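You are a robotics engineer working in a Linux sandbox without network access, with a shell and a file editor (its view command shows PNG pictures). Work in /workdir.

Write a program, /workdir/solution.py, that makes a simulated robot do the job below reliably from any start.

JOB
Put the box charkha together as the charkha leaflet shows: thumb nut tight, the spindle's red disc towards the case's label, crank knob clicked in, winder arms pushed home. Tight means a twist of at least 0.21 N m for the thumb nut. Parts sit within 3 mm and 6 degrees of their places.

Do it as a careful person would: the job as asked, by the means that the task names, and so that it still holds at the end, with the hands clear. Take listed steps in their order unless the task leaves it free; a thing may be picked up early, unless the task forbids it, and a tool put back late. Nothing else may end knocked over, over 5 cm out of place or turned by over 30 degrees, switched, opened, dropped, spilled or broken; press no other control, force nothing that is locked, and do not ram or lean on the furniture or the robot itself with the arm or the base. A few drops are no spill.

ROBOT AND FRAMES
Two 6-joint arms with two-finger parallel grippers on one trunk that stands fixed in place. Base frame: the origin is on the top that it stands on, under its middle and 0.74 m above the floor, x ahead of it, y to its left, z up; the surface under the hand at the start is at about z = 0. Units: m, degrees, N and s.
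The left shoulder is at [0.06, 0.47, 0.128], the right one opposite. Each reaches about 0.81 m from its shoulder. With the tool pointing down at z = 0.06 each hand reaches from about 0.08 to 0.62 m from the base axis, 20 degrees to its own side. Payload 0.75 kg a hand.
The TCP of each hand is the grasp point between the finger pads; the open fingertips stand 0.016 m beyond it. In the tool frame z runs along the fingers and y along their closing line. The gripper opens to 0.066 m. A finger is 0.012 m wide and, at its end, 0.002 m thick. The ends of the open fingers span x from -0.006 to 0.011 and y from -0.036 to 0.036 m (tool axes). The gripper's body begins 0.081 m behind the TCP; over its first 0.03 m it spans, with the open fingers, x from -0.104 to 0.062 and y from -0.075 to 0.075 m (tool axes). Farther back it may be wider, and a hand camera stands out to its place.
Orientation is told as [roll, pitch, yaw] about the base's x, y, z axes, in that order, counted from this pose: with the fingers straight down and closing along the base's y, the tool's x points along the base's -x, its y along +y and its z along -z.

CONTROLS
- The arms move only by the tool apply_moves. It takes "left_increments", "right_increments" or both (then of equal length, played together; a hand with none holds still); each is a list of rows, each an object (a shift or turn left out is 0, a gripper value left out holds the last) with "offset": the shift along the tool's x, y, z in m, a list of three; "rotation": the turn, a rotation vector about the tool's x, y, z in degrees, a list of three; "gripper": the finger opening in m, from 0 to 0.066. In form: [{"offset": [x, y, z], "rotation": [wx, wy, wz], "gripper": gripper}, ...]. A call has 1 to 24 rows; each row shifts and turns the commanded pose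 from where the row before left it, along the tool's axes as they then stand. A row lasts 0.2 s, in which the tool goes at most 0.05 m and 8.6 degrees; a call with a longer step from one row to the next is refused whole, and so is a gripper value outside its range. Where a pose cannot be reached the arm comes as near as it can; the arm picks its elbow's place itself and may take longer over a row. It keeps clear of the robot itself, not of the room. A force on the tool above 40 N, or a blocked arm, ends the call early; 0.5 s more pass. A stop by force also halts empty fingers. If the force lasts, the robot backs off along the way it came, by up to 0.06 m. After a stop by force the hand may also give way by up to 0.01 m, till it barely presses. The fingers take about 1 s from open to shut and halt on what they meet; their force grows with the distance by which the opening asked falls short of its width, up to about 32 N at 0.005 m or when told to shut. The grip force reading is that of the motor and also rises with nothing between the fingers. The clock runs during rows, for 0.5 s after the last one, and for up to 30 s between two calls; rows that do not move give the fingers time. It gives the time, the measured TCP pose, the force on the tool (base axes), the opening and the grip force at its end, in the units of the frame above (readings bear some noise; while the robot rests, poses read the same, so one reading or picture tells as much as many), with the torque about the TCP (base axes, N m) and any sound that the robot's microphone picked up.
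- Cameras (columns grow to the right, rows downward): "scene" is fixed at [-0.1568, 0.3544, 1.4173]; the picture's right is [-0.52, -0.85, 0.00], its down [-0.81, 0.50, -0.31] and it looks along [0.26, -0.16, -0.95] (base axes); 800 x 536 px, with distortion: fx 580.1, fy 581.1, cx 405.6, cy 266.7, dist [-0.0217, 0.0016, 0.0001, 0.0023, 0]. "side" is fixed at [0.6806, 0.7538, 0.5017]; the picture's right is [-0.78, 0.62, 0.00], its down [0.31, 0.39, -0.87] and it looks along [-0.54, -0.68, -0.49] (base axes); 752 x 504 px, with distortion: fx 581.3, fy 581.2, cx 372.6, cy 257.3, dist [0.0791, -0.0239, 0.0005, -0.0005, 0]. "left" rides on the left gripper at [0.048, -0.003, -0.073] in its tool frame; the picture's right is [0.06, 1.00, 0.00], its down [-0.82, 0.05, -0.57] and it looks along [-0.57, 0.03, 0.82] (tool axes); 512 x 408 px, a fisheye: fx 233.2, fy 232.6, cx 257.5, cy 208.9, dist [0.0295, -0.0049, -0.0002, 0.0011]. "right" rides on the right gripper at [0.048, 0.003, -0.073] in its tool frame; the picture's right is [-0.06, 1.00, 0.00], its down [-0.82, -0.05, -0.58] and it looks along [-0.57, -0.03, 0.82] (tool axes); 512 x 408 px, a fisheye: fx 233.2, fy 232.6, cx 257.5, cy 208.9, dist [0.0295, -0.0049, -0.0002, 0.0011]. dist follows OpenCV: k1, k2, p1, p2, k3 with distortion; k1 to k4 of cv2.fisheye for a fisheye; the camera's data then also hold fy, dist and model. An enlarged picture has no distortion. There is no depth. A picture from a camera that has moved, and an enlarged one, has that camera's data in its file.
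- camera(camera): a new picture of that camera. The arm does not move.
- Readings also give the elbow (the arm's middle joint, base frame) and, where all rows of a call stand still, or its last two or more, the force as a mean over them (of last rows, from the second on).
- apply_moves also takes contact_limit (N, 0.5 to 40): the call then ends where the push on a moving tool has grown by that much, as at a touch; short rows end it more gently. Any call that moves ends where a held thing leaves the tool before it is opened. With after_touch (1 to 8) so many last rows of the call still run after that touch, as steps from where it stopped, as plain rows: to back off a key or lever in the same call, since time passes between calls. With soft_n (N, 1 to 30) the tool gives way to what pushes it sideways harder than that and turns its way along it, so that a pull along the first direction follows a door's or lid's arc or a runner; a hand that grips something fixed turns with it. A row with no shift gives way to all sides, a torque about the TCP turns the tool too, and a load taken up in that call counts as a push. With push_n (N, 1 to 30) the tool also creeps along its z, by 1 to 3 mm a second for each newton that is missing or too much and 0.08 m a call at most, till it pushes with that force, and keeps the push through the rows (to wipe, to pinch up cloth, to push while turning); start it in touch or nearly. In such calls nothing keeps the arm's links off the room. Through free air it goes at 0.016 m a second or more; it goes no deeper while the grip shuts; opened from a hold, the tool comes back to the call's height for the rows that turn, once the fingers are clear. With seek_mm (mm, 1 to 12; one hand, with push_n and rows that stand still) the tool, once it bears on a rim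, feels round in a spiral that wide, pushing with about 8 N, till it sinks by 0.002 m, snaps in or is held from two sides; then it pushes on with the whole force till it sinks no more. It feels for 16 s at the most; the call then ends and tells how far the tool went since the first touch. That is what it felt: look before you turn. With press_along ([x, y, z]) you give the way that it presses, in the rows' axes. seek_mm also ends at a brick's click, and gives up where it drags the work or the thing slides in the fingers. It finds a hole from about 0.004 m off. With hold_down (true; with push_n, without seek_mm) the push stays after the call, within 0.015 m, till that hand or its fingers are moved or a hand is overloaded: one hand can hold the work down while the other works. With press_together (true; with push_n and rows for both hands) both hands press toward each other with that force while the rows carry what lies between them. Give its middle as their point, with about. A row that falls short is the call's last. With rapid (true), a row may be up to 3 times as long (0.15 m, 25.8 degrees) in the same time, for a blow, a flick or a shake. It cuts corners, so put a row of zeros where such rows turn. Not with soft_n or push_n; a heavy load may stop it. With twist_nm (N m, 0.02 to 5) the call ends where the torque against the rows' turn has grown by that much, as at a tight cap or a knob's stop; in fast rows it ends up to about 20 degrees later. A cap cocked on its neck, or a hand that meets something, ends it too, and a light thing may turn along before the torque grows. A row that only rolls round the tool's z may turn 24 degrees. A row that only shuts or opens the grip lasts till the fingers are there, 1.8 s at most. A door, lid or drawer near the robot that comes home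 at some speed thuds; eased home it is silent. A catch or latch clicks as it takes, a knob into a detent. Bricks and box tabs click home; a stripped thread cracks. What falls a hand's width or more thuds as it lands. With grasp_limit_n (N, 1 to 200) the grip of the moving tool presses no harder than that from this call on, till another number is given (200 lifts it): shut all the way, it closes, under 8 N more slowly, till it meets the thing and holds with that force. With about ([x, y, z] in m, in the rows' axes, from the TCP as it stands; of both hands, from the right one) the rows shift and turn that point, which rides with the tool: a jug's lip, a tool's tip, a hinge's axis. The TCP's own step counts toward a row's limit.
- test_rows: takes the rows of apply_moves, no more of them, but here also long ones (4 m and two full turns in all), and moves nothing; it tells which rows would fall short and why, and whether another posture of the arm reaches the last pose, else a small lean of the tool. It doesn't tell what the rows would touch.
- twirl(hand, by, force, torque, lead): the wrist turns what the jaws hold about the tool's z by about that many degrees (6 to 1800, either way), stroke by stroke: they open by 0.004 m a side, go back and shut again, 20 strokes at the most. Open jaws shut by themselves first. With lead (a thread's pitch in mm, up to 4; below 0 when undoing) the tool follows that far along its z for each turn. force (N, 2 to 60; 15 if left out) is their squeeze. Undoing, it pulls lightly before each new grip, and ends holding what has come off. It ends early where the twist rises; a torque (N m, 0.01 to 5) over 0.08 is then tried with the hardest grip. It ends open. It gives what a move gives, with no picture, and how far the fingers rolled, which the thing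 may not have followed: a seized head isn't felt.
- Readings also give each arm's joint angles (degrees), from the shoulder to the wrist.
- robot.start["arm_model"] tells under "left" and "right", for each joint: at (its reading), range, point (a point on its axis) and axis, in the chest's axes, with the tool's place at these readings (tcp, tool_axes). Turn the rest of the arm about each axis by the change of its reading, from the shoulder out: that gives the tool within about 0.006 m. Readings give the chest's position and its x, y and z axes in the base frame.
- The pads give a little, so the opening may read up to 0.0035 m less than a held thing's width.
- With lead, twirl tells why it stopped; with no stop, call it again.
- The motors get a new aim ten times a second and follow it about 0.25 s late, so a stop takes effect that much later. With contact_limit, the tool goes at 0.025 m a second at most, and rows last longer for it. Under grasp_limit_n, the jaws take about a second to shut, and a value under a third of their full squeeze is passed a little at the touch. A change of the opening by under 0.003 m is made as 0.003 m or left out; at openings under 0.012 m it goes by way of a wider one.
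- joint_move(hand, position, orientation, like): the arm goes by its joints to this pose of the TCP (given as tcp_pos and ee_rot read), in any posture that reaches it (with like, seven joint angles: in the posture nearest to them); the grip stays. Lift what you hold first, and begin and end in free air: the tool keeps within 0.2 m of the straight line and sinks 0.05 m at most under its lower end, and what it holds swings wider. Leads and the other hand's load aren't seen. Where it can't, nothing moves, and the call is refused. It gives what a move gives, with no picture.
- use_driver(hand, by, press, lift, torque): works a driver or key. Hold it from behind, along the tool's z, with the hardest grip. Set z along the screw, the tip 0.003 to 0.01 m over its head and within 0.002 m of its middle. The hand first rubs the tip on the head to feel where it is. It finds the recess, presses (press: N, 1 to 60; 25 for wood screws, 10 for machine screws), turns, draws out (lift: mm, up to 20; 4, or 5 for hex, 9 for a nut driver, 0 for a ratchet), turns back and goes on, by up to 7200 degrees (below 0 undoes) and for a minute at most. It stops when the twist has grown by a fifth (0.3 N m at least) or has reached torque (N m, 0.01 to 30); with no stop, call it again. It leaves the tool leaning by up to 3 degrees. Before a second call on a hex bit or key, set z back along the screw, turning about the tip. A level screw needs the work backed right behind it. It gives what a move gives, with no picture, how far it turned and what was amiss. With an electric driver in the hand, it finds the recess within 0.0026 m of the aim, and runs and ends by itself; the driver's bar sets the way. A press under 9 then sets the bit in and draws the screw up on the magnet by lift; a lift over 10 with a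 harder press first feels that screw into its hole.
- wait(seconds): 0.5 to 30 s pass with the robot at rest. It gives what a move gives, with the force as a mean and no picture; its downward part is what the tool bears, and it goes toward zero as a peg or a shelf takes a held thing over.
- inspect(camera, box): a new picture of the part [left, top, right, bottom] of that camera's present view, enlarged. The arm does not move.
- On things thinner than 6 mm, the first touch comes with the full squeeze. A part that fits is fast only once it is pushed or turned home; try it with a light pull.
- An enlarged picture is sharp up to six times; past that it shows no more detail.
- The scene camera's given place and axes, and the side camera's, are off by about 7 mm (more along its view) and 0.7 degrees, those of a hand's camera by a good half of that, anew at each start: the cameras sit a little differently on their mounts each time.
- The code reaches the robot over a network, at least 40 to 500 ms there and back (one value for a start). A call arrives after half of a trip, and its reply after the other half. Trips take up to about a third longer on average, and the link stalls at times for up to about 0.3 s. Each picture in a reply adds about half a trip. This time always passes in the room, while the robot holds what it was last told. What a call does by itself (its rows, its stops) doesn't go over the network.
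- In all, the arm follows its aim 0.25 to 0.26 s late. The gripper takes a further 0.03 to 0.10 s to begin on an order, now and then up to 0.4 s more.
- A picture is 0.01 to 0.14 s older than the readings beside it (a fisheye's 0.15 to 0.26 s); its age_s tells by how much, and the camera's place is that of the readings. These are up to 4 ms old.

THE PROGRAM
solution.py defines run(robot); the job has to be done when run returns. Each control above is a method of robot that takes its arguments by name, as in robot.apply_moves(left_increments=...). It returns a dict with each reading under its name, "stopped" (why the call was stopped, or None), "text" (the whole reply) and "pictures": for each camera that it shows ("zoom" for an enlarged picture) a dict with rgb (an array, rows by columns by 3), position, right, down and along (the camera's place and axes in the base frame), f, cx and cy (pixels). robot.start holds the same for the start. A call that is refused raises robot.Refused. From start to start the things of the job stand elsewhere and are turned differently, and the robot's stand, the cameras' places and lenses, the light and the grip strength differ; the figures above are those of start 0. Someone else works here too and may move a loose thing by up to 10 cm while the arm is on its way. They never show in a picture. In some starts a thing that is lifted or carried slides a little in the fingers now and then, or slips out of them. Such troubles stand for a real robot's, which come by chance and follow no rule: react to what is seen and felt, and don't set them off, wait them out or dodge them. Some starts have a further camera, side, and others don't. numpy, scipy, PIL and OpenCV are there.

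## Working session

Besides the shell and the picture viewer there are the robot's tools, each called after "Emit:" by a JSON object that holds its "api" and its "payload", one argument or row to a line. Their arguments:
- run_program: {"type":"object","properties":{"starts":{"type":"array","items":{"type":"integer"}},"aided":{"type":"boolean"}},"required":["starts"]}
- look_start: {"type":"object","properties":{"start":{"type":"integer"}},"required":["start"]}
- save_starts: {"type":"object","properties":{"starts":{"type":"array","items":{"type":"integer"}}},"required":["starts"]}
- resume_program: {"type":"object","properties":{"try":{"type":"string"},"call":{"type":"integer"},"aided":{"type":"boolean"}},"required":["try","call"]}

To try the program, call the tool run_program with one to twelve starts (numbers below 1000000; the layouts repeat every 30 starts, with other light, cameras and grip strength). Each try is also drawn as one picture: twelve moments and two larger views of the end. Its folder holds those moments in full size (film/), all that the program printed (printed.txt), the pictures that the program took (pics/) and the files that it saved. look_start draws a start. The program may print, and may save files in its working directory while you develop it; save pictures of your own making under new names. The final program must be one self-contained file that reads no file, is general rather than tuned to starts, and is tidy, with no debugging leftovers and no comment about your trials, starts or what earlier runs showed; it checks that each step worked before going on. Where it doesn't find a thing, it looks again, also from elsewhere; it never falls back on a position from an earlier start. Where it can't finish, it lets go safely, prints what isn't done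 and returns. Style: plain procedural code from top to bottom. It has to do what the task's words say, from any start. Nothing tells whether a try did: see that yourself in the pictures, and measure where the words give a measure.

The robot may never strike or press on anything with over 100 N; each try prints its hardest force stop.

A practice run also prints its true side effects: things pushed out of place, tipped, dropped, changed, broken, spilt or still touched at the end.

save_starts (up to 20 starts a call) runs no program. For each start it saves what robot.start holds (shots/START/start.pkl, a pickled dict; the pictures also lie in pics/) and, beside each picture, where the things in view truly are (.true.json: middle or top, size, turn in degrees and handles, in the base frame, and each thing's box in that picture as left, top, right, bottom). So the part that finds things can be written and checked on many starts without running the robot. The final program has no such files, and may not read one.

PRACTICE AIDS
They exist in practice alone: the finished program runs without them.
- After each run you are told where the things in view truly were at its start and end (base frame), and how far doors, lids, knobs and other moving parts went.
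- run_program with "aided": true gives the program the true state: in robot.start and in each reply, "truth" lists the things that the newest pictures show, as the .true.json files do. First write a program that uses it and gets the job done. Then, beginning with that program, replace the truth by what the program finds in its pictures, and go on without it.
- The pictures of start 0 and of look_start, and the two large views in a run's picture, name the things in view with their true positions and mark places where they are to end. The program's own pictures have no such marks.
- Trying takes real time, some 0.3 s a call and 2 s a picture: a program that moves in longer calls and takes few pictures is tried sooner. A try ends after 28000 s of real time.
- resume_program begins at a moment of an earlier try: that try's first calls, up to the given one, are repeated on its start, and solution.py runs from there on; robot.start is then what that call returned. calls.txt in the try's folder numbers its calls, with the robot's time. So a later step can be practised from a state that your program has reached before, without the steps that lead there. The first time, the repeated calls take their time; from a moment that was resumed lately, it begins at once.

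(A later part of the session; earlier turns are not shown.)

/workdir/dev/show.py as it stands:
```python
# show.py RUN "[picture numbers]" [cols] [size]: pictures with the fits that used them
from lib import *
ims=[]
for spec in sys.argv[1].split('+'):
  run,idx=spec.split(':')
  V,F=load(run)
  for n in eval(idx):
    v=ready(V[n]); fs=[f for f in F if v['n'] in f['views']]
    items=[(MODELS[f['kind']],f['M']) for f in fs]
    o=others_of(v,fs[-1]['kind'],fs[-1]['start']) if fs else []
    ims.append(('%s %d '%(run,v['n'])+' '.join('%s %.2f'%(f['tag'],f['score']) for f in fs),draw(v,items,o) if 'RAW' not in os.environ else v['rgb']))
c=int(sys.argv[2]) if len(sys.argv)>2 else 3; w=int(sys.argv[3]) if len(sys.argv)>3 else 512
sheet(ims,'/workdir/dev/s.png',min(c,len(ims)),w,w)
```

```bash
cd /workdir/runs; for s in 32 38; do grep -B9 -A1 -m1 "sits badly" 023_start$s/log.txt | cut -c1-170; done; echo; grep -B3 -A70 -m1 "fetched crank" 023_start35/log.txt | grep "plan\|grip\|slip on\|hole" | cut -c1-150 | head -24
```

```text
[p106 1193s c366] SEATED large wheel 0.88 [-0.2  -0.33  0.11] [ 0.03 -0.19  0.03]
[p106 1193s c366] MARK fitted large wheel cpu 39
[p108 1201s c370]   part large wheel 0.90 [ 0.22 -0.45 -0.07] [-0.01  0.04 -0.  ]
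[p108 1201s c370]   hole 3.86 359.20 1.00
[p108 1213s c370] plan crank knob 3.82 left [0.43 0.26 0.01] width 17.80 depth 0.00 least 3.00 tilt 3.65
[p109 1237s c374]   look crank knob [np.float64(0.89), np.float64(0.11)] [-0.12 -1.53 -0.18] [-0.11  0.06 -1.81]
[p109 1240s c375]     settle [-0.07  1.   -0.09] 0.43 [ 0.2  -0.14  0.26 -0.38 -0.07  0.07]
[p109 1242s c376]   at grasp [ 1.23 -0.52 -0.32]
[p110 1251s c380]   grip crank knob 0.82 [-0.28 -0.94 -0.38] [-0.04 -0.38 -0.19] w 16.40
[p110 1251s c380] TROUBLE the crank knob sits badly in the fingers
[p110 1251s c380] MARK trouble cpu 51
[p98 1383s c337] MARK fitted large wheel cpu 40
[p100 1392s c341]   part large wheel 0.88 [ 0.01 -0.87 -0.53] [-0.04 -0.06  0.  ]
[p100 1392s c341]   hole 3.70 354.00 1.00
[p100 1402s c341] plan crank knob 3.56 right [ 0.44 -0.3   0.01] width 17.80 depth 0.00 least 3.00 tilt 3.85
[p101 1425s c345]   look crank knob [np.float64(0.83), np.float64(0.11)] [ 1.56  0.86 -1.42] [ 0.02 -0.09 -0.61]
[p101 1428s c346]     settle [-1.79 -0.07 -3.37] 0.39 [ 0.23  0.03  0.6  -0.23 -0.47 -0.02]
[p101 1432s c347]     settle [-0.21  0.39 -1.3 ] 0.37 [ 0.05  0.35 -0.4  -0.01  0.29  0.32]
[p101 1436s c348]   at grasp [-0.15  0.66  0.72]
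[p102 1447s c352]   grip crank knob 0.84 [-0.06  0.03  0.17] [ 0.12  0.08 -0.24] w 16.50
[p102 1447s c352] TROUBLE the crank knob sits badly in the fingers
[p102 1447s c352] MARK trouble cpu 50

[p134 1736s c476]   grip crank knob 0.82 [-0.68 -0.22 -0.47] [-0.09 -0.43 -0.31] w 16.30
[p136 1767s c481]   grip crank knob 0.81 [ 0.35 -0.09  0.85] [0.11 7.36 0.1 ] w 16.30
[p138 1773s c483]   hole 4.72 358.80 0.25
[p140 1784s c487]   grip crank knob 0.79 [-0.1  -0.02  0.12] [ 0.07 -0.14  0.36] w 16.30
[p142 1789s c489]   hole 4.31 358.80 0.38
[p144 1816s c497]   grip crank knob 0.81 [-0.   -0.01 -0.01] [ 0.01 -0.14 -0.02] w 16.30
[p145 1829s c499]   slip on 1.73 [ 1.23 -0.49  8.26] [ 2.6 -1.8  9.9]
[p147 1844s c505]   grip crank knob 0.78 [0.03 0.03 0.05] [ 0.05 -0.61 -0.1 ] w 16.30
[p149 1849s c507]   hole 4.30 359.20 0.36
[p151 1865s c513]   grip crank knob 0.82 [-0.05 -0.04  0.11] [ 0.   -0.09 -0.01] w 16.30
[p152 1875s c515]   slip on 1.72 [ 0.85 -0.04  8.28] [ 2.9 -0.9  8.6]
[p154 1891s c521]   grip crank knob 0.82 [ 0.05  0.02 -0.2 ] [-0.02 -0.25  0.09] w 16.30
[p156 1896s c523]   hole 4.37 0.00 0.35
[p158 1920s c531]   grip crank knob 0.79 [-0.09 -0.01  0.21] [ 0.   -0.07  0.  ] w 16.30
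[p159 1928s c533]   slip on 1.95 [ 1.29 -1.7   8.04] [ 2.  -2.3  9.8]
[p161 1942s c539]   grip crank knob 0.78 [ 0.05 -0.03  0.  ] [ 0.04 -0.12 -0.22] w 16.30
[p163 1946s c541]   hole 4.23 0.40 0.37
[p165 1967s c549]   grip crank knob 0.81 [ 0.03  0.03 -0.04] [-0.01  0.18 -0.02] w 16.30
[p166 1976s c551]   slip on 1.52 [2.54 0.07 8.47] [0.7 0.7 4. ]
[p168 1990s c557]   grip crank knob 0.76 [-0.01  0.    0.04] [-0.01  0.32  0.29] w 16.30
[p170 1994s c559]   hole 4.24 4.00 0.37
[p172 2017s c567]   grip crank knob 0.82 [-0.01 -0.    0.03] [-0.   -0.01  0.01] w 16.30
[p173 2026s c569]   slip on 1.76 [1.79 1.74 8.23] [1.1 1.4 4.8]
[p175 2040s c575]   grip crank knob 0.81 [ 0.05  0.02 -0.21] [-0.   -0.59 -0.11] w 16.30
```

```bash
cd /workdir/dev; python3 show.py "023_start35:[134,136,138,143,144,146]" 3 480
```

```text
(no output)
```

View /workdir/dev/s.png

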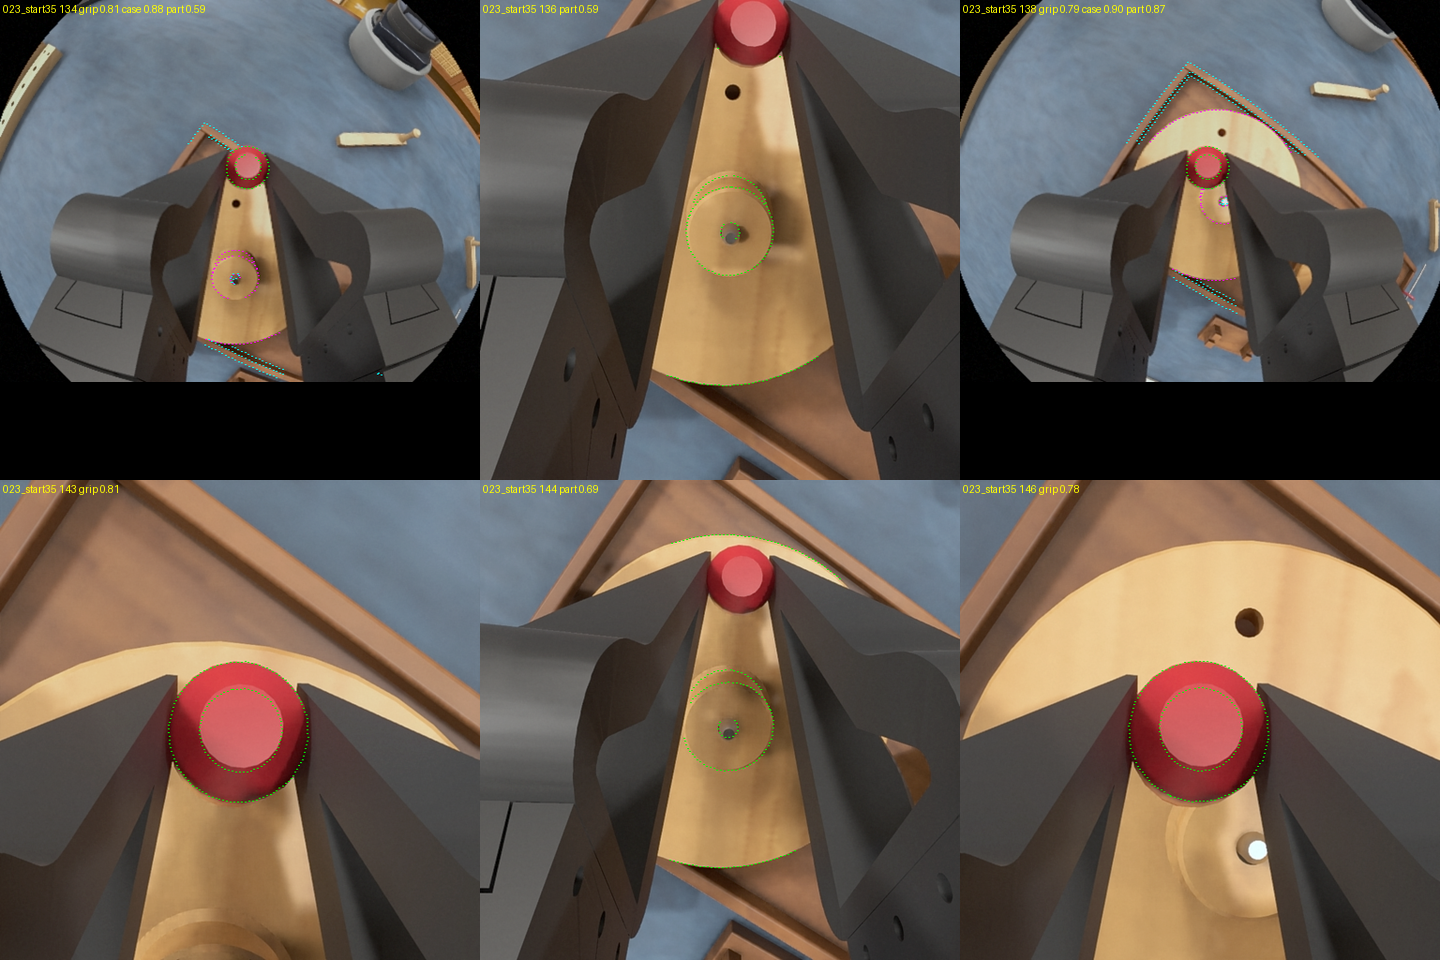

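```bash
cd /workdir/runs; grep -B5 -m1 "case is not seen" 023_start33/log.txt | cut -c1-150;  grep -B3 -m1 "case is not seen" 023_start35/log.txt | cut -c1-150; echo; awk '/fetched winder hub/{f=1} f' 023_start34/log.txt | grep -v "settle\|change\| case \|MARK\|cut short" | cut -c1-140 | head -72
```

```text
[p224 2540s c833]   at grasp [1.31 0.32 0.28]
[p225 2549s c837]   grip winder arm 0.91 [-0.23  0.67  0.11] [ 0.33 -0.24 -0.11] w 10.90
[p225 2549s c837] MARK fetched winder arm cpu 92
[p227 2571s c842]   grip winder arm 0.90 [-0.02  0.01  0.01] [ 0.21 -0.08 -0.16] w 10.90
[p227 2571s c842]   case 0.00 [0. 0. 0.] [-0.  0. -0.]
[p227 2571s c842] TROUBLE the case is not seen clearly
[p291 3209s c1016] MARK fetched winder arm cpu 140
[p293 3230s c1021]   grip winder arm 0.76 [ 0.07 -0.03  0.  ] [0.04 0.1  0.17] w 10.80
[p293 3230s c1021]   case 0.00 [-0.  0.  0.] [-0. -0.  0.]
[p293 3230s c1021] TROUBLE the case is not seen clearly

[p140 1936s c590]   grip winder hub 0.78 [-0.13  0.08  0.06] [-0.33  0.25 -0.14] w 49.30
[p143 1952s c597]   grip winder hub 0.81 [0.02 0.04 0.05] [-0.1  -0.03  0.01] w 49.30
[p143 1958s c598]   slip on 5.88 [ 0.09 -0.72 11.72] [-0.2 -0.7  0.7]
[p143 1962s c599]   home -0.85 [ 0.45 -0.43 -0.85] [0.1 0.4 7. ]
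[p145 1976s c604]   part winder hub 0.89 [ 0.4  -2.02 -1.51] [ 0.66 -0.23  0.23]
[p145 1976s c604] SEATED winder hub 0.89 [ 0.44 -2.   -1.52] [ 0.66 -0.22  0.23]
[p148 1987s c609]   part winder hub 0.88 [ 1.48 -1.98 -0.33] [ 0.16 -0.43  0.42]
[p148 1987s c609] SEATED winder hub 0.88 [ 1.52 -1.95 -0.33] [ 0.17 -0.43  0.42]
[p148 1987s c609] TROUBLE the winder hub does not sit where it should
[p148 1990s c609] plan winder hub 0.02 left goal width 50 depth 0.00 least 3.00 tilt 0.31
[p149 1998s c612]   look winder hub [np.float64(0.88), np.float64(0.8)] [-0.78 -0.11 -1.65] [ 0.33  0.01 -0.05]
[p149 2005s c614]   at grasp [ 0.09 -1.13  0.37]
[p150 2020s c618]   grip winder hub 0.83 [ 0.33  0.58 -2.06] [-0.18  0.08 -0.38] w 49.30
[p152 2031s c622]   grip winder hub 0.79 [-0.02  0.03  0.01] [ 0.32 -0.09  0.13] w 49.30
[p155 2051s c629]   grip winder hub 0.80 [ 0.02 -0.02  0.06] [-0.21  0.01 -0.07] w 49.30
[p155 2059s c630]   slip on 2.16 [ 0.88  0.06 15.44] [-0.8  2.5  7.5]
[p157 2075s c636]   grip winder hub 0.78 [ 1.81  0.06 -0.45] [ 0.06 -1.13  0.02] w 48.90
[p160 2096s c643]   grip winder hub 0.77 [-0.01 -0.03  0.09] [-0.2  -0.05 -0.1 ] w 48.90
[p160 2105s c644]   slip on 6.02 [ 0.35  0.36 11.58] [-0.2 -0.4  1.1]
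[p160 2112s c645]   home -0.90 [-0.08  0.14 -0.89] [ 0.1 -1.3  5.9]
[p162 2127s c650]   part winder hub 0.89 [ 0.42 -0.42 -1.41] [ 0.62 -0.26 -0.02]
[p162 2127s c650] SEATED winder hub 0.89 [ 0.43 -0.41 -1.41] [ 0.62 -0.25 -0.02]
[p180 2287s c692] found winder arm 0.71 [0.07 0.32 0.03] 159.94
[p180 2316s c732] plan winder arm 1.54 left [0.47 0.34 0.04] width 12.20 depth 0.00 least 3.00 tilt 32.44
[p181 2329s c735]   look winder arm [np.float64(0.6), np.float64(0.52)] [ 1.01  2.48 -0.57] [ 0.07 -0.1   0.28]
[p181 2334s c737]   at grasp [ 0.05 -0.38 -0.87]
[p181 2342s c740] TROUBLE the fingers miss the winder arm
[p181 2348s c744] plan winder arm 2.83 left [0.48 0.41 0.  ] width 8 depth 0.45 least 3.00 tilt 22.50
[p182 2377s c750]   look winder arm [np.float64(0.87), np.float64(0.52)] [ 0.29 -0.11  0.74] [ 0.1   0.33 -0.17]
[p182 2387s c754]   at grasp [ 0.16 -0.01  0.14]
[p183 2397s c758]   grip winder arm 0.82 [-0.11 -0.24  0.65] [ 0.16 -0.12  0.12] w 5.90
[p184 2433s c763]   grip winder arm 0.78 [-0.36  0.08  0.37] [-0.2  -3.8  -1.17] w 5.70
[p184 2442s c765]   set down [ 0.4  -0.54 -1.32]
[p185 2452s c769]   look winder arm [np.float64(0.91), np.float64(0.55)] [-0.62 -0.14 -1.17] [-0.37  0.04  0.11]
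[p185 2455s c769] plan winder arm 0.19 left goal width 12.20 depth 0.15 least 3.00 tilt 0.38
[p186 2469s c772]   look winder arm [np.float64(0.57), np.float64(0.47)] [ 0.47 -0.05 -0.65] [-0.13  0.02  0.02]
[p186 2478s c775]   at grasp [ 0.88  0.13 -0.82]
[p187 2488s c779]   grip winder arm 0.67 [-0.06  0.73 -0.4 ] [ 0.54 -0.03  0.36] w 10.90
[p189 2507s c783]   grip winder arm 0.68 [-0.16 -0.08  0.62] [-0.22  1.79 -0.23] w 10.90
[p190 2511s c784]   part winder hub 0.75 [-0.06 -0.83  0.77] [-0.55  0.17 -0.08]
[p192 2537s c792]   grip winder arm 0.68 [-0.14  0.01  0.25] [-0.12 -0.05  0.09] w 10.90
[p193 2539s c793]   part winder hub 0.81 [-0.02  0.65 -0.03] [ 0.01  0.06 -0.07]
[p193 2546s c794]   slip on 7.09 [-0.06 10.22  0.44] [-0.4  3.  -0.4]
[p193 2551s c795]   home -1.36 [ 0.77 -1.37  0.05] [-2.2  7.6  1.1]
[p195 2562s c798]   grip winder arm 0.65 [ 0.05 -0.12 -0.59] [ 0.17 -0.45  0.08] w 10.90
[p196 2565s c799]   part winder hub 0.92 [ 0.02 -0.23  0.19] [ 1.08  0.05 -0.05]
[p196 2565s c799]   left 0.07
[p196 2565s c799]   swing -0.36
[p198 2580s c804]   part winder hub 0.90 [-0.09  0.98 -0.72] [-0.71 -0.17 -0.25]
[p199 2583s c805]   part winder arm 0.62 [-0.2   0.85  0.13] [-0.07  0.19  0.15]
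[p199 2583s c805]   part winder arm 0.80 [-0.24 -3.98  0.85] [-3.36 -0.15  0.12]
[p199 2583s c805]   part winder arm 0.50 [-0.42 -2.34  0.15] [0.37 0.71 0.16]
[p199 2583s c805]   part winder arm 0.48 [-0.53 -3.58  0.01] [0.83 1.07 0.13]
[p199 2583s c805]   part winder arm 0.56 [-0.23 -3.63 -0.1 ] [ 0.54 -0.4   0.17]
[p199 2583s c805] SEATED winder arm 0.80 [ 0.02 -0.    0.87] [-0.24  3.36 -0.02]
[p199 2586s c805] plan winder arm 0.17 left goal width 12.20 depth 0.15 least 3.00 tilt 0.00
[p200 2605s c809]   look winder arm [np.float64(0.66), np.float64(0.41)] [ 1.44  1.57 -1.57] [-0.16 -0.01 -0.69]
[p200 2608s c811]   at grasp [-0.38 -1.24 -0.63]
[p201 2616s c815]   grip winder arm 0.90 [-1.64  0.76 -0.81] [-0.01  2.67  0.24] w 10.90
[p203 2644s c820]   grip winder arm 0.77 [-0.26  0.1   1.  ] [-0.08 -2.05 -0.3 ] w 10.90
[p204 2649s c821]   part winder hub 0.91 [-0.01 -0.47 -0.44] [-0.36  0.11  0.01]
[p206 2675s c829]   grip winder arm 0.82 [-0.05  0.03  0.01] [-0.    0.34 -0.12] w 10.90
[p207 2678s c830]   part winder hub 0.81 [ 0.17 -0.34  0.68] [-0.02 -0.05 -0.04]
[p207 2688s c831]   slip on 7.39 [ 0.51 -9.93 -0.32] [ 1.9 -5.  -1.1]
[p207 2695s c832]   home -1.28 [-1.99  1.34  2.24] [ 1.9 -7.8 -0.4]
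[p209 2707s c835]   grip winder arm 0.78 [-0.14 -0.03  0.01] [-0.02  0.41 -0.2 ] w 10.90
[p210 2711s c836]   part winder hub 0.80 [-0.04  1.22  0.96] [-0.69 -0.05 -0.47]
[p210 2711s c836]   left 0.64
[p210 2711s c836]   swing -1.37
[p212 2727s c841]   part winder hub 0.64 [ 0.09  0.29 -1.29] [0.56 0.09 0.3 ]
[p213 2730s c842]   part winder arm 0.68 [-0.35 -0.74  0.11] [ 0.09 -0.09 -0.15]
[p213 2730s c842] SEATED winder arm 0.68 [0.76 0.   0.11] [0.09 0.1  0.2 ]
```

```bash
cd /workdir; ls; wc -l src/*.py; cat build.sh; cat dev/x_full.py; cat dev/hooks.py
```

```text
build.sh
dev
pics
runs
shots
solution.py
src
start0
  100 src/a_math.py
   90 src/b_solids.py
  132 src/c_models.py
  216 src/d_fit.py
  210 src/e_arm.py
  136 src/f_clear.py
   64 src/g_look.py
   60 src/h_calib.py
  205 src/i_find.py
  138 src/j_survey.py
  223 src/k_plan.py
  207 src/l_handle.py
  326 src/m_fitting.py
  154 src/n_steps.py
 2261 total
#!/bin/bash
# build.sh [dev script]: concatenates src into solution.py; "final" strips the debug lines
cd /workdir
if [ "$1" == final ]; then cat src/*.py | grep -v '#DBG' > solution.py
else cat src/*.py dev/hooks.py ${1:+dev/$1.py} > solution.py; fi
python3 -c "import ast;ast.parse(open('solution.py').read())" && wc -l solution.py
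_run = run
def run(robot):
    import traceback
    try: _run(Counting(robot))
    except Exception: note("CRASH", traceback.format_exc()); raise
    note("END", "cpu %.0f" % _tm.process_time())


# ---- development hooks
import pickle as _pk, time as _tm
_LOG = {"n": 0, "t0": _tm.time(), "views": [], "calls": 0}
def note(*a):
    with np.printoptions(precision=2, suppress=True, linewidth=200):
        t = " ".join(("%.2f" % x if isinstance(x, float) else str(x)) for x in a)
    open("log.txt", "a").write("[p%d %.0fs c%d] %s\n" % (_LOG["n"], _tm.time() - _LOG["t0"], _LOG["calls"], t))
def keep(view):
    view["n"] = _LOG["n"]; _LOG["n"] += 1
    arm = arms[view["arm"]]
    rec = {k: v for k, v in view.items() if k != "rgb"} | dict(errors=arm["errors"].copy(), mount=arm["mount"].copy(), shoulder=arm["shoulder"],
        things=[(t["kind"], t["pose"].copy(), t["fitted"]) for t in things if not in_hand(t) and t["kind"] in MODELS], call=_LOG["calls"],
        held=arm["held"] and (arm["held"]["kind"], arm["held"]["grip"].copy()))
    _pk.dump(rec, open("views.pks", "ab"))
def record(tag, kind, start, M, score, views, spread):
    _pk.dump(dict(tag=tag, kind=kind, start=start, M=M, score=score, views=[v["n"] for v in views], spread=spread), open("fits.pks", "ab"))
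def mark(name):
    _pk.dump(({n: {k: v for k, v in a.items() if k not in ("robot", "rays")} for n, a in arms.items()}, things), open("ck_%d.pkl" % _LOG["calls"], "wb"))
    note("MARK", name, "cpu %.0f" % _tm.process_time())
def restore(robot, path):
    A, T = _pk.load(open(path, "rb"))
    arms.clear(); arms.update(A); things[:] = T
    for a in arms.values():
        a["robot"] = robot; a["rays"] = pixel_rays(a["lens"])
    take_readings(robot.wait(seconds=0.5))
class Counting:
    def __init__(s, r): s._r = r; s.start = r.start; s.Refused = r.Refused
    def __getattr__(s, n):
        f = getattr(s._r, n)
        def g(**k):
            _LOG["calls"] += 1
            try: r = f(**k)
            except Exception as e:
                open("replies.txt", "a").write("## %d %s REFUSED %s\n" % (_LOG["calls"], n, e)); raise
            if n not in ("camera", "inspect"):
                open("replies.txt", "a").write("## %d %s %s\n%s\n" % (_LOG["calls"], n, {a: (len(b) if "incre" in a else b) for a, b in k.items()}, r["text"]))
            _LOG["last"] = r
            return r
        return g
```

```bash
cd /workdir; cat src/m_*.py
```

```text
# ---------------------------------------------------------------- measuring a seat

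def mouth_of(s):
    return apply(s["pose"], s["tip"]) + s["out"] * s["stroke"]


def in_sight(scene, eye, points):
    to = np.reshape(points, (-1, 3)) - eye
    return cast(scene, eye, unit(to))[0] > norm(to, axis=1) - 4 * MM


def find_hole(wheel, view):
    """Turn the large wheel's pose to the dark spot of its crank hole. Returns whether that is to be seen."""
    angles = np.arange(0, 360, 0.4) * DEG
    middles = np.c_[np.cos(angles), np.sin(angles), 0 * angles] * CRANK_X + UP * DISC_TOP
    points = apply(wheel["pose"], (middles[:, None] + np.vstack([circle(r, 0, n=12) for r in (2.1, 4.2)])) * MM)
    u = pixels(view, apply(inv(view["pose"]), points))
    bright = read_at(cv2.GaussianBlur(toned(view)[..., 0], (0, 0), 1), u)
    seen = in_sight([*solids(), *view["hiders"]], view["pose"][:3, 3], points[:, 12::3]).reshape(-1, 4).all(1)
    contrast = (np.percentile(bright[:, 12:], 20, axis=1) - bright[:, :12].mean(1)) * (seen & in_picture(view, u).all(1))
    k = contrast.argmax()
    note("  hole", float(contrast[k]), angles[k] / DEG, seen.mean())  #DBG
    if contrast[k] < 0.7:
        return False
    near = np.arange(k - 8, k + 9)
    angle = np.average(near, weights=np.maximum(contrast[near % len(angles)] - 0.5 * contrast[k], 0)) * angles[1]
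    relocate(wheel, wheel["pose"] @ pose(rot_z(angle)))
    return True


def measure_case(views, doubt):
    case = the("case")
    M = case["pose"]
    for k in (doubt, doubt / 3) if doubt > 1 else (doubt,):
        spread = about_camera(views[0], M, 1.5 * MM * k, 0.3 * DEG * k)
        M, score, _ = fit(MODELS["case"], M, views, spread, solids(case))
    note("  case", score, (apply(M @ inv(case["pose"]), views[0]["tool"][:3, 3]) - views[0]["tool"][:3, 3]) / MM, rotvec(M @ inv(case["pose"])) / DEG)  #DBG
    record("case", "case", case["pose"], M, score, views, spread)  #DBG
    case["doubted"] = score < SURE
    if case["doubted"]:
        raise Trouble("the case is not seen clearly")
    relocate(case, M)


def fit_part(thing, start, views, shifts, turns):
    """Fit a part of the assembly in the pictures. Returns the score and the pose."""
    spread = loose(thing["kind"], start, np.multiply(shifts, MM), np.multiply(turns, DEG))
    M, score, _ = fit(MODELS[thing["kind"]], start, views, spread, solids(thing))
    note("  part", thing["kind"], score, (M - start)[:3, 3] / MM, rotvec(M @ inv(start)) / DEG)  #DBG
    record("part", thing["kind"], start, M, score, views, spread)  #DBG
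    return score, M


def measure_base(arm, s, wide, doubt):
    """Where the thing that takes the part is, as this hand sees it just now."""
    base, mouth = s["base"], mouth_of(s)
    in_view = arm["held"] and in_sight(wide["hiders"], wide["pose"][:3, 3], mouth - 3 * MM * UP)[0]
    if base["kind"] == "case":
        measure_case([wide, take_picture(arm, mouth[None])] if in_view else [wide], doubt)
        return
    measure_case([wide], doubt)
    views = [wide, close_up(arm, base["kind"], base["pose"])]
    score, M = fit_part(base, base["pose"], views, (0.7, 0.7, 0.5), (0.4, 0.4, 2 * doubt))
    for turn in (-12, 12, -25, 25, -38, 38) if base["kind"] == "winder hub" and score < SURE + 0.1 else ():
        other = fit_part(base, base["pose"] @ pose(rot_z(turn * DEG)), views, (0.7, 0.7, 0.5), (0.4, 0.4, 5))
        score, M = other if other[0] > score + 0.05 else (score, M)
    if score < SURE - 0.1:
        raise Trouble("the %s is not seen clearly" % base["kind"])
    relocate(base, M)
    if base["kind"] == "large wheel" and in_view:
        find_hole(base, take_picture(arm, mouth[None]))


def measure_both(arm, s, doubt):
    """Measure the held part and its seat in the same picture. Returns the tool's pose at the seat, and the seat."""
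    thing = arm["held"]
    rest(arm)
    check_hold(arm)
    wide = take_picture(arm)
    if not measure_grip(arm, min(doubt, 1.5), [wide]):
        raise Trouble("the %s is not seen clearly in the fingers" % thing["kind"])
    wide["hiders"][1] = MODELS[thing["kind"]], place_of(thing)
    measure_base(arm, s, wide, doubt)
    s = on_base(s)
    return s["pose"] @ inv(thing["grip"]), s


def spin_to(s, M):
    """A wheel or hub turns freely: take its turn from the part that sits in it at M."""
    base = s["base"]
    if base["kind"] in ("large wheel", "winder hub"):
        turn = heading(apply(inv(base["pose"]), M[:3, 3])) - heading(s["local"][:3, 3])
        relocate(base, base["pose"] @ pose(rot_z(turn)))


def measure_seated(arm, thing):
    """Look at a part on its seat from where the hand is. Returns how well it fits, and its twist off the seat."""
    rest(arm)
    wide, kind = take_picture(arm), thing["kind"]
    measure_base(arm, on_base(thing["seat"]), wide, 2)
    s = on_base(thing["seat"])
    views = [wide, close_up(arm, kind, s["pose"], 24)]
    shifts = (1.3 if kind == "crank knob" else 0.7) + 1.5 * np.abs(s["out"])
    score, M = fit_part(thing, s["pose"], views, shifts, (0.7, 0.7, 3 if kind == "winder hub" else 0.7))
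    for short in np.arange(4 * MM, s["stroke"] + 4 * MM, 5 * MM) if score < SURE + 0.15 else ():
        other = fit_part(thing, above(s["pose"], short, s["out"]), views, shifts + 0.5, (2, 2, 3))
        score, M = other if other[0] > score + 0.05 else (score, M)
    if score > SURE:
        spin_to(s, M)
        thing["pose"] = M
    off = untwist(inv(on_base(s)["pose"]) @ M)
    note("SEATED", kind, score, off[:3] / MM, off[3:] / DEG)  #DBG
    return score, off


def check_seated(arm, thing):
    """Make sure that a part sits where it should, looking from other sides before giving it up."""
    kind, middle, seen = thing["kind"], apply(on_base(thing["seat"])["pose"], middle_of(thing["kind"])), 0
    thing["fitted"] = False
    for lean in (None, (0.5, 0), (0, -0.5), (0, 0.5)):
        for view in look_down(middle, 0.17, way=unit(np.r_[lean, -1])) if lean else ():
            arm = arms[view["arm"]]
        score, off = measure_seated(arm, thing)
        if score > SURE and norm(off[:3]) < 2.3 * MM and norm(off[3:5 if kind in SPINNING else 6]) < 4.5 * DEG:
            thing["fitted"] = thing["fast"]
            if not thing["fast"]:
                raise Trouble("the %s is not fast" % kind)
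            return
        seen += score > SURE
        if seen == 2:
            break
    if not seen:
        forget(thing)
    raise Trouble("the %s does not sit where it should" % kind)


# ---------------------------------------------------------------- fitting a part to its seat

def peek(arm, hover, s):
    """A pose beside hover from which the camera sees past the fingers and the held part to the seat's mouth."""
    thing, points = arm["held"], obstacles()
    marks = mouth_of(s) + np.vstack([circle(6, 0, n=6), circle(4, -6, n=3)]) * MM
    for distance in np.array([0, 15, 30, 45, 60, 80, 100]) * MM:
        for a in np.arange(12 if distance else 1) * 30 * DEG:
            way = np.array([np.cos(a), np.sin(a), 0])
            T = above(hover, distance, way)
            eye, hiders = T @ arm["mount"], [(seen_fingers(round(arm["width"])), T), (MODELS[thing["kind"]], T @ thing["grip"])]
            if in_picture(arm["lens"], pixels(arm["lens"], apply(inv(eye), marks)), 30).all() and in_sight(
                    hiders, eye[:3, 3], marks).all() and in_range(aim(arm, T), 0.5) and all(
                    arm_gap(arm, aim(arm, above(hover, d, way)), arm["width"], points, thing) > 10 * MM
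                    for d in np.linspace(0, distance, 5)):
                return T
    return hover


def line_up(arm, seats):
    """Bring the held part before its seat, in line with it. Returns the tool's pose at the seat, and the seat."""
    thing = arm["held"]
    for _ in range(4):
        planned, s = reach_with_load(arm, [on_base(s) for s in seats])
        s["local"] = inv(s["base"]["pose"]) @ s["pose"]
        hover = above(above(planned, s["stroke"] + 15 * MM, s["out"]), 18 * MM)
        travel(arm, peek(arm, hover, s))
        M = planned
        for doubt in (3, 0.5, 0.5, 0.5):
            before, (M, s) = M, measure_both(arm, s, doubt)
            change = (M - before)[:3, 3]
            note("  change", change / MM, rotvec(inv(before) @ M) / DEG)  #DBG
            if thing["kind"] == "thumb nut" and (-thing["grip"][2, 2] < np.cos(4 * DEG) or norm(thing["grip"][:2, 3]) > 2.5 * MM):
                raise Trouble("the thumb nut sits askew in the fingers")
            if norm(rotvec(inv(planned) @ M)) > 6 * DEG or norm((M - planned)[:3, 3]) > 12 * MM:
                break
            if doubt < 1 and norm(change - s["out"] * (change @ s["out"])) < 0.8 * MM:
                return M, s
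            if doubt > 1:
                move(arm, M @ inv(planned) @ hover)
                move(arm, above(M, s["stroke"] + 15 * MM, s["out"]))
            settle(arm, above(M, s["stroke"] + 5 * MM, s["out"]), -s["out"], 0.8 * MM)
    raise Trouble("the %s does not come into line with its seat" % thing["kind"])


def short_of(arm, M, s):
    return (tool_pose(arm) - M)[:3, 3] @ s["out"]


def slip_on(arm, seats):
    """Run the held part a little way onto a seat, aiming round about if it misses. Returns as line_up does."""
    thing = arm["held"]
    for attempt in range(7):
        M, s = line_up(arm, seats)
        aside = rot(s["out"] * attempt * 72 * DEG) @ unit(np.cross(s["out"], (1, 2, 3))) * 1.3 * MM * (attempt > 1)
        thing.update(seat=s, fast=thing["kind"] not in ("thumb nut", "crank knob"))
        approach(arm, above(shift(*aside) @ M, s["stroke"] + 5 * MM, s["out"]), -s["out"], beyond=12 * MM)
        note("  slip on", (s["stroke"] - short_of(arm, M, s)) / MM, (tool_pose(arm) - M)[:3, 3] / MM, arm["force"])  #DBG
        if s["stroke"] - short_of(arm, M, s) > 3.5 * MM:
            return pose(M[:3, :3], tool_pose(arm)[:3, 3] - s["out"] * short_of(arm, M, s)), s
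        lift(arm)
    raise Trouble("the %s does not go on" % thing["kind"])


def slide_home(arm, M, s, extra=3 * MM):
    """Lead the part along its seat in stages, with a light push at the end, unless it sticks before."""
    goal = short_of(arm, M, s)
    while goal > -extra and short_of(arm, M, s) < goal + 5 * MM:
        goal = goal - 20 * MM if goal > 24 * MM else -extra
        move(arm, above(M, goal, s["out"]), 4 * MM, above(M, short_of(arm, M, s), s["out"]))
    note("  home", short_of(arm, M, s) / MM, (tool_pose(arm) - M)[:3, 3] / MM, arm["force"])  #DBG


def grip_anew(arm, back):
    set_fingers(arm, 36, slack=False)
    roll(arm, -back)
    set_fingers(arm, 0, slack=False)
    check_hold(arm)


def hover_at(arm, M):
    """Set the command so that the tool stays at M as the joints' friction lets go, whatever the wrist's roll."""
    q = np.r_[aim(arm, M)[:5], arm["command"][5]]
    play(arm, [q + droop(q)] * 2)


def tighten(arm, idle):
    """Turn on in small steps till the twist is enough or the fingers slip. Returns the twist that was reached."""
    if arm["q"][5] > 100 * DEG:
        grip_anew(arm, 150 * DEG)
    twists, reached = [0.0], 0.0
    while len(twists) < (18 if reached > 0.08 else 7) and reached < NUT_AIM and twists[-1] > reached - 0.12:
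        roll(arm, 3 * DEG)
        twists.append(arm["torque"][2] - idle)
        reached = max(reached, np.mean(twists[-2:]))
    note("  twists", np.array(twists), idle)  #DBG
    return reached


def screw_home(arm, M, s):
    """Run the nut down its thread with long strokes of the wrist, then tighten it."""
    M, start, idle, reached = above(M, 2 * MM), tool_pose(arm), [0.08], 0.0
    hover_at(arm, M)
    for _ in range(16):
        if roll(arm, 160 * DEG - arm["command"][5], 14 * DEG, twist_nm=0.15):
            check_hold(arm)
            hover_at(arm, M)
            reached = tighten(arm, np.median(idle))
            if reached > NUT_LEAST:
                break
        else:
            idle.append(arm["torque"][2])
            grip_anew(arm, 320 * DEG)
        note("    stroke", (tool_pose(arm) - M)[:3, 3] / MM, idle[-1], arm["width"])  #DBG
    relocate(s["base"], shift(*(tool_pose(arm) - start)[:2, 3], 0) @ s["base"]["pose"])
    arm["held"]["fast"] = reached > NUT_LEAST


def swing_true(arm, s, period):
    """Turn a wheel or hub, by the part in the hand, to where the leaflet shows it."""
    base = s["base"]
    for _ in range(12):
        spin_to(s, place_of(arm["held"]))
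        error = wrap(heading((inv(seats_for(base["kind"])[0]["pose"]) @ base["pose"])[:, 0]), period)
        note("  swing", error / DEG)  #DBG
        goal = about(base["pose"][:3, 3], rot_z(-np.clip(error, -12 * DEG, 12 * DEG))) @ tool_pose(arm)
        if abs(error) < 2.5 * DEG or not in_range(aim(arm, goal), 0.5):
            return
        move(arm, goal, 3 * MM)


def clicked():
    return any("snap" in sound or "click" in sound for sound in sounds)


def press_till_click(arm, knob, forces):
    for force in forces:
        if not clicked():
            play(arm, [arm["command"]] * 15, push_n=force, press_along=(-tool_pose(arm)[2, :3]).tolist())
            note("  pushed", force, arm["force"], tool_pose(arm)[:3, 3] / MM, sounds)  #DBG
    knob["fast"] = clicked()


def click_home(arm, M, s):
    sounds.clear()
    slide_home(arm, M, s)
    press_till_click(arm, arm["held"], (11, 15, 18))
    if clicked():
        swing_true(arm, s, 2 * np.pi)


def push_home(arm, M, s):
    """Push a winder arm into its socket, further each time, till the picture shows it home."""
    for extra in (5, 8, 12):
        slide_home(arm, M, s, extra * MM)
        M, s = measure_both(arm, s, 0.7)
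        note("  left", short_of(arm, M, s) / MM)  #DBG
        if short_of(arm, M, s) < 1.2 * MM:
            return swing_true(arm, s, np.pi / 2)


def reach_in_place(thing, options):
    """The arm, hold and tool pose for working on a part that has begun to go on its seat."""
    place = site(thing, [spot(thing["pose"])], 0)
    _, arm, hold = cheapest([(hold["cost"], arm, hold) for hold in options for arm in arms.values()], place)
    if arm is None:
        raise Trouble("no hand gets at the %s" % thing["kind"])
    return arm, hold, best_reach(arm, hold, place)[1]


def finish_nut(nut):
    """Take the nut anew on its stud and screw on."""
    arm, hold, M = reach_in_place(nut, [hold for hold in holds("thumb nut") if hold["fits"]])
    grasp(arm, nut, hold, M)
    s = on_base(nut["seat"])
    return arm, above(tool_pose(arm), (s["pose"] - nut["pose"])[2, 3]), s


def finish_knob(knob):
    """Press the knob home from above with the shut fingers."""
    tips = pose(DOWN, np.array([3, 0, 41 + 16]) * MM)
    arm, _, M = reach_in_place(knob, [{"grip": inv(tips), "width": 0, "cost": 0}])
    arm["opening"] = 0
    come_down(arm, knob, M)
    sounds.clear()
    press_till_click(arm, knob, (16, 22, 28))
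    rise(arm)
    return arm
```

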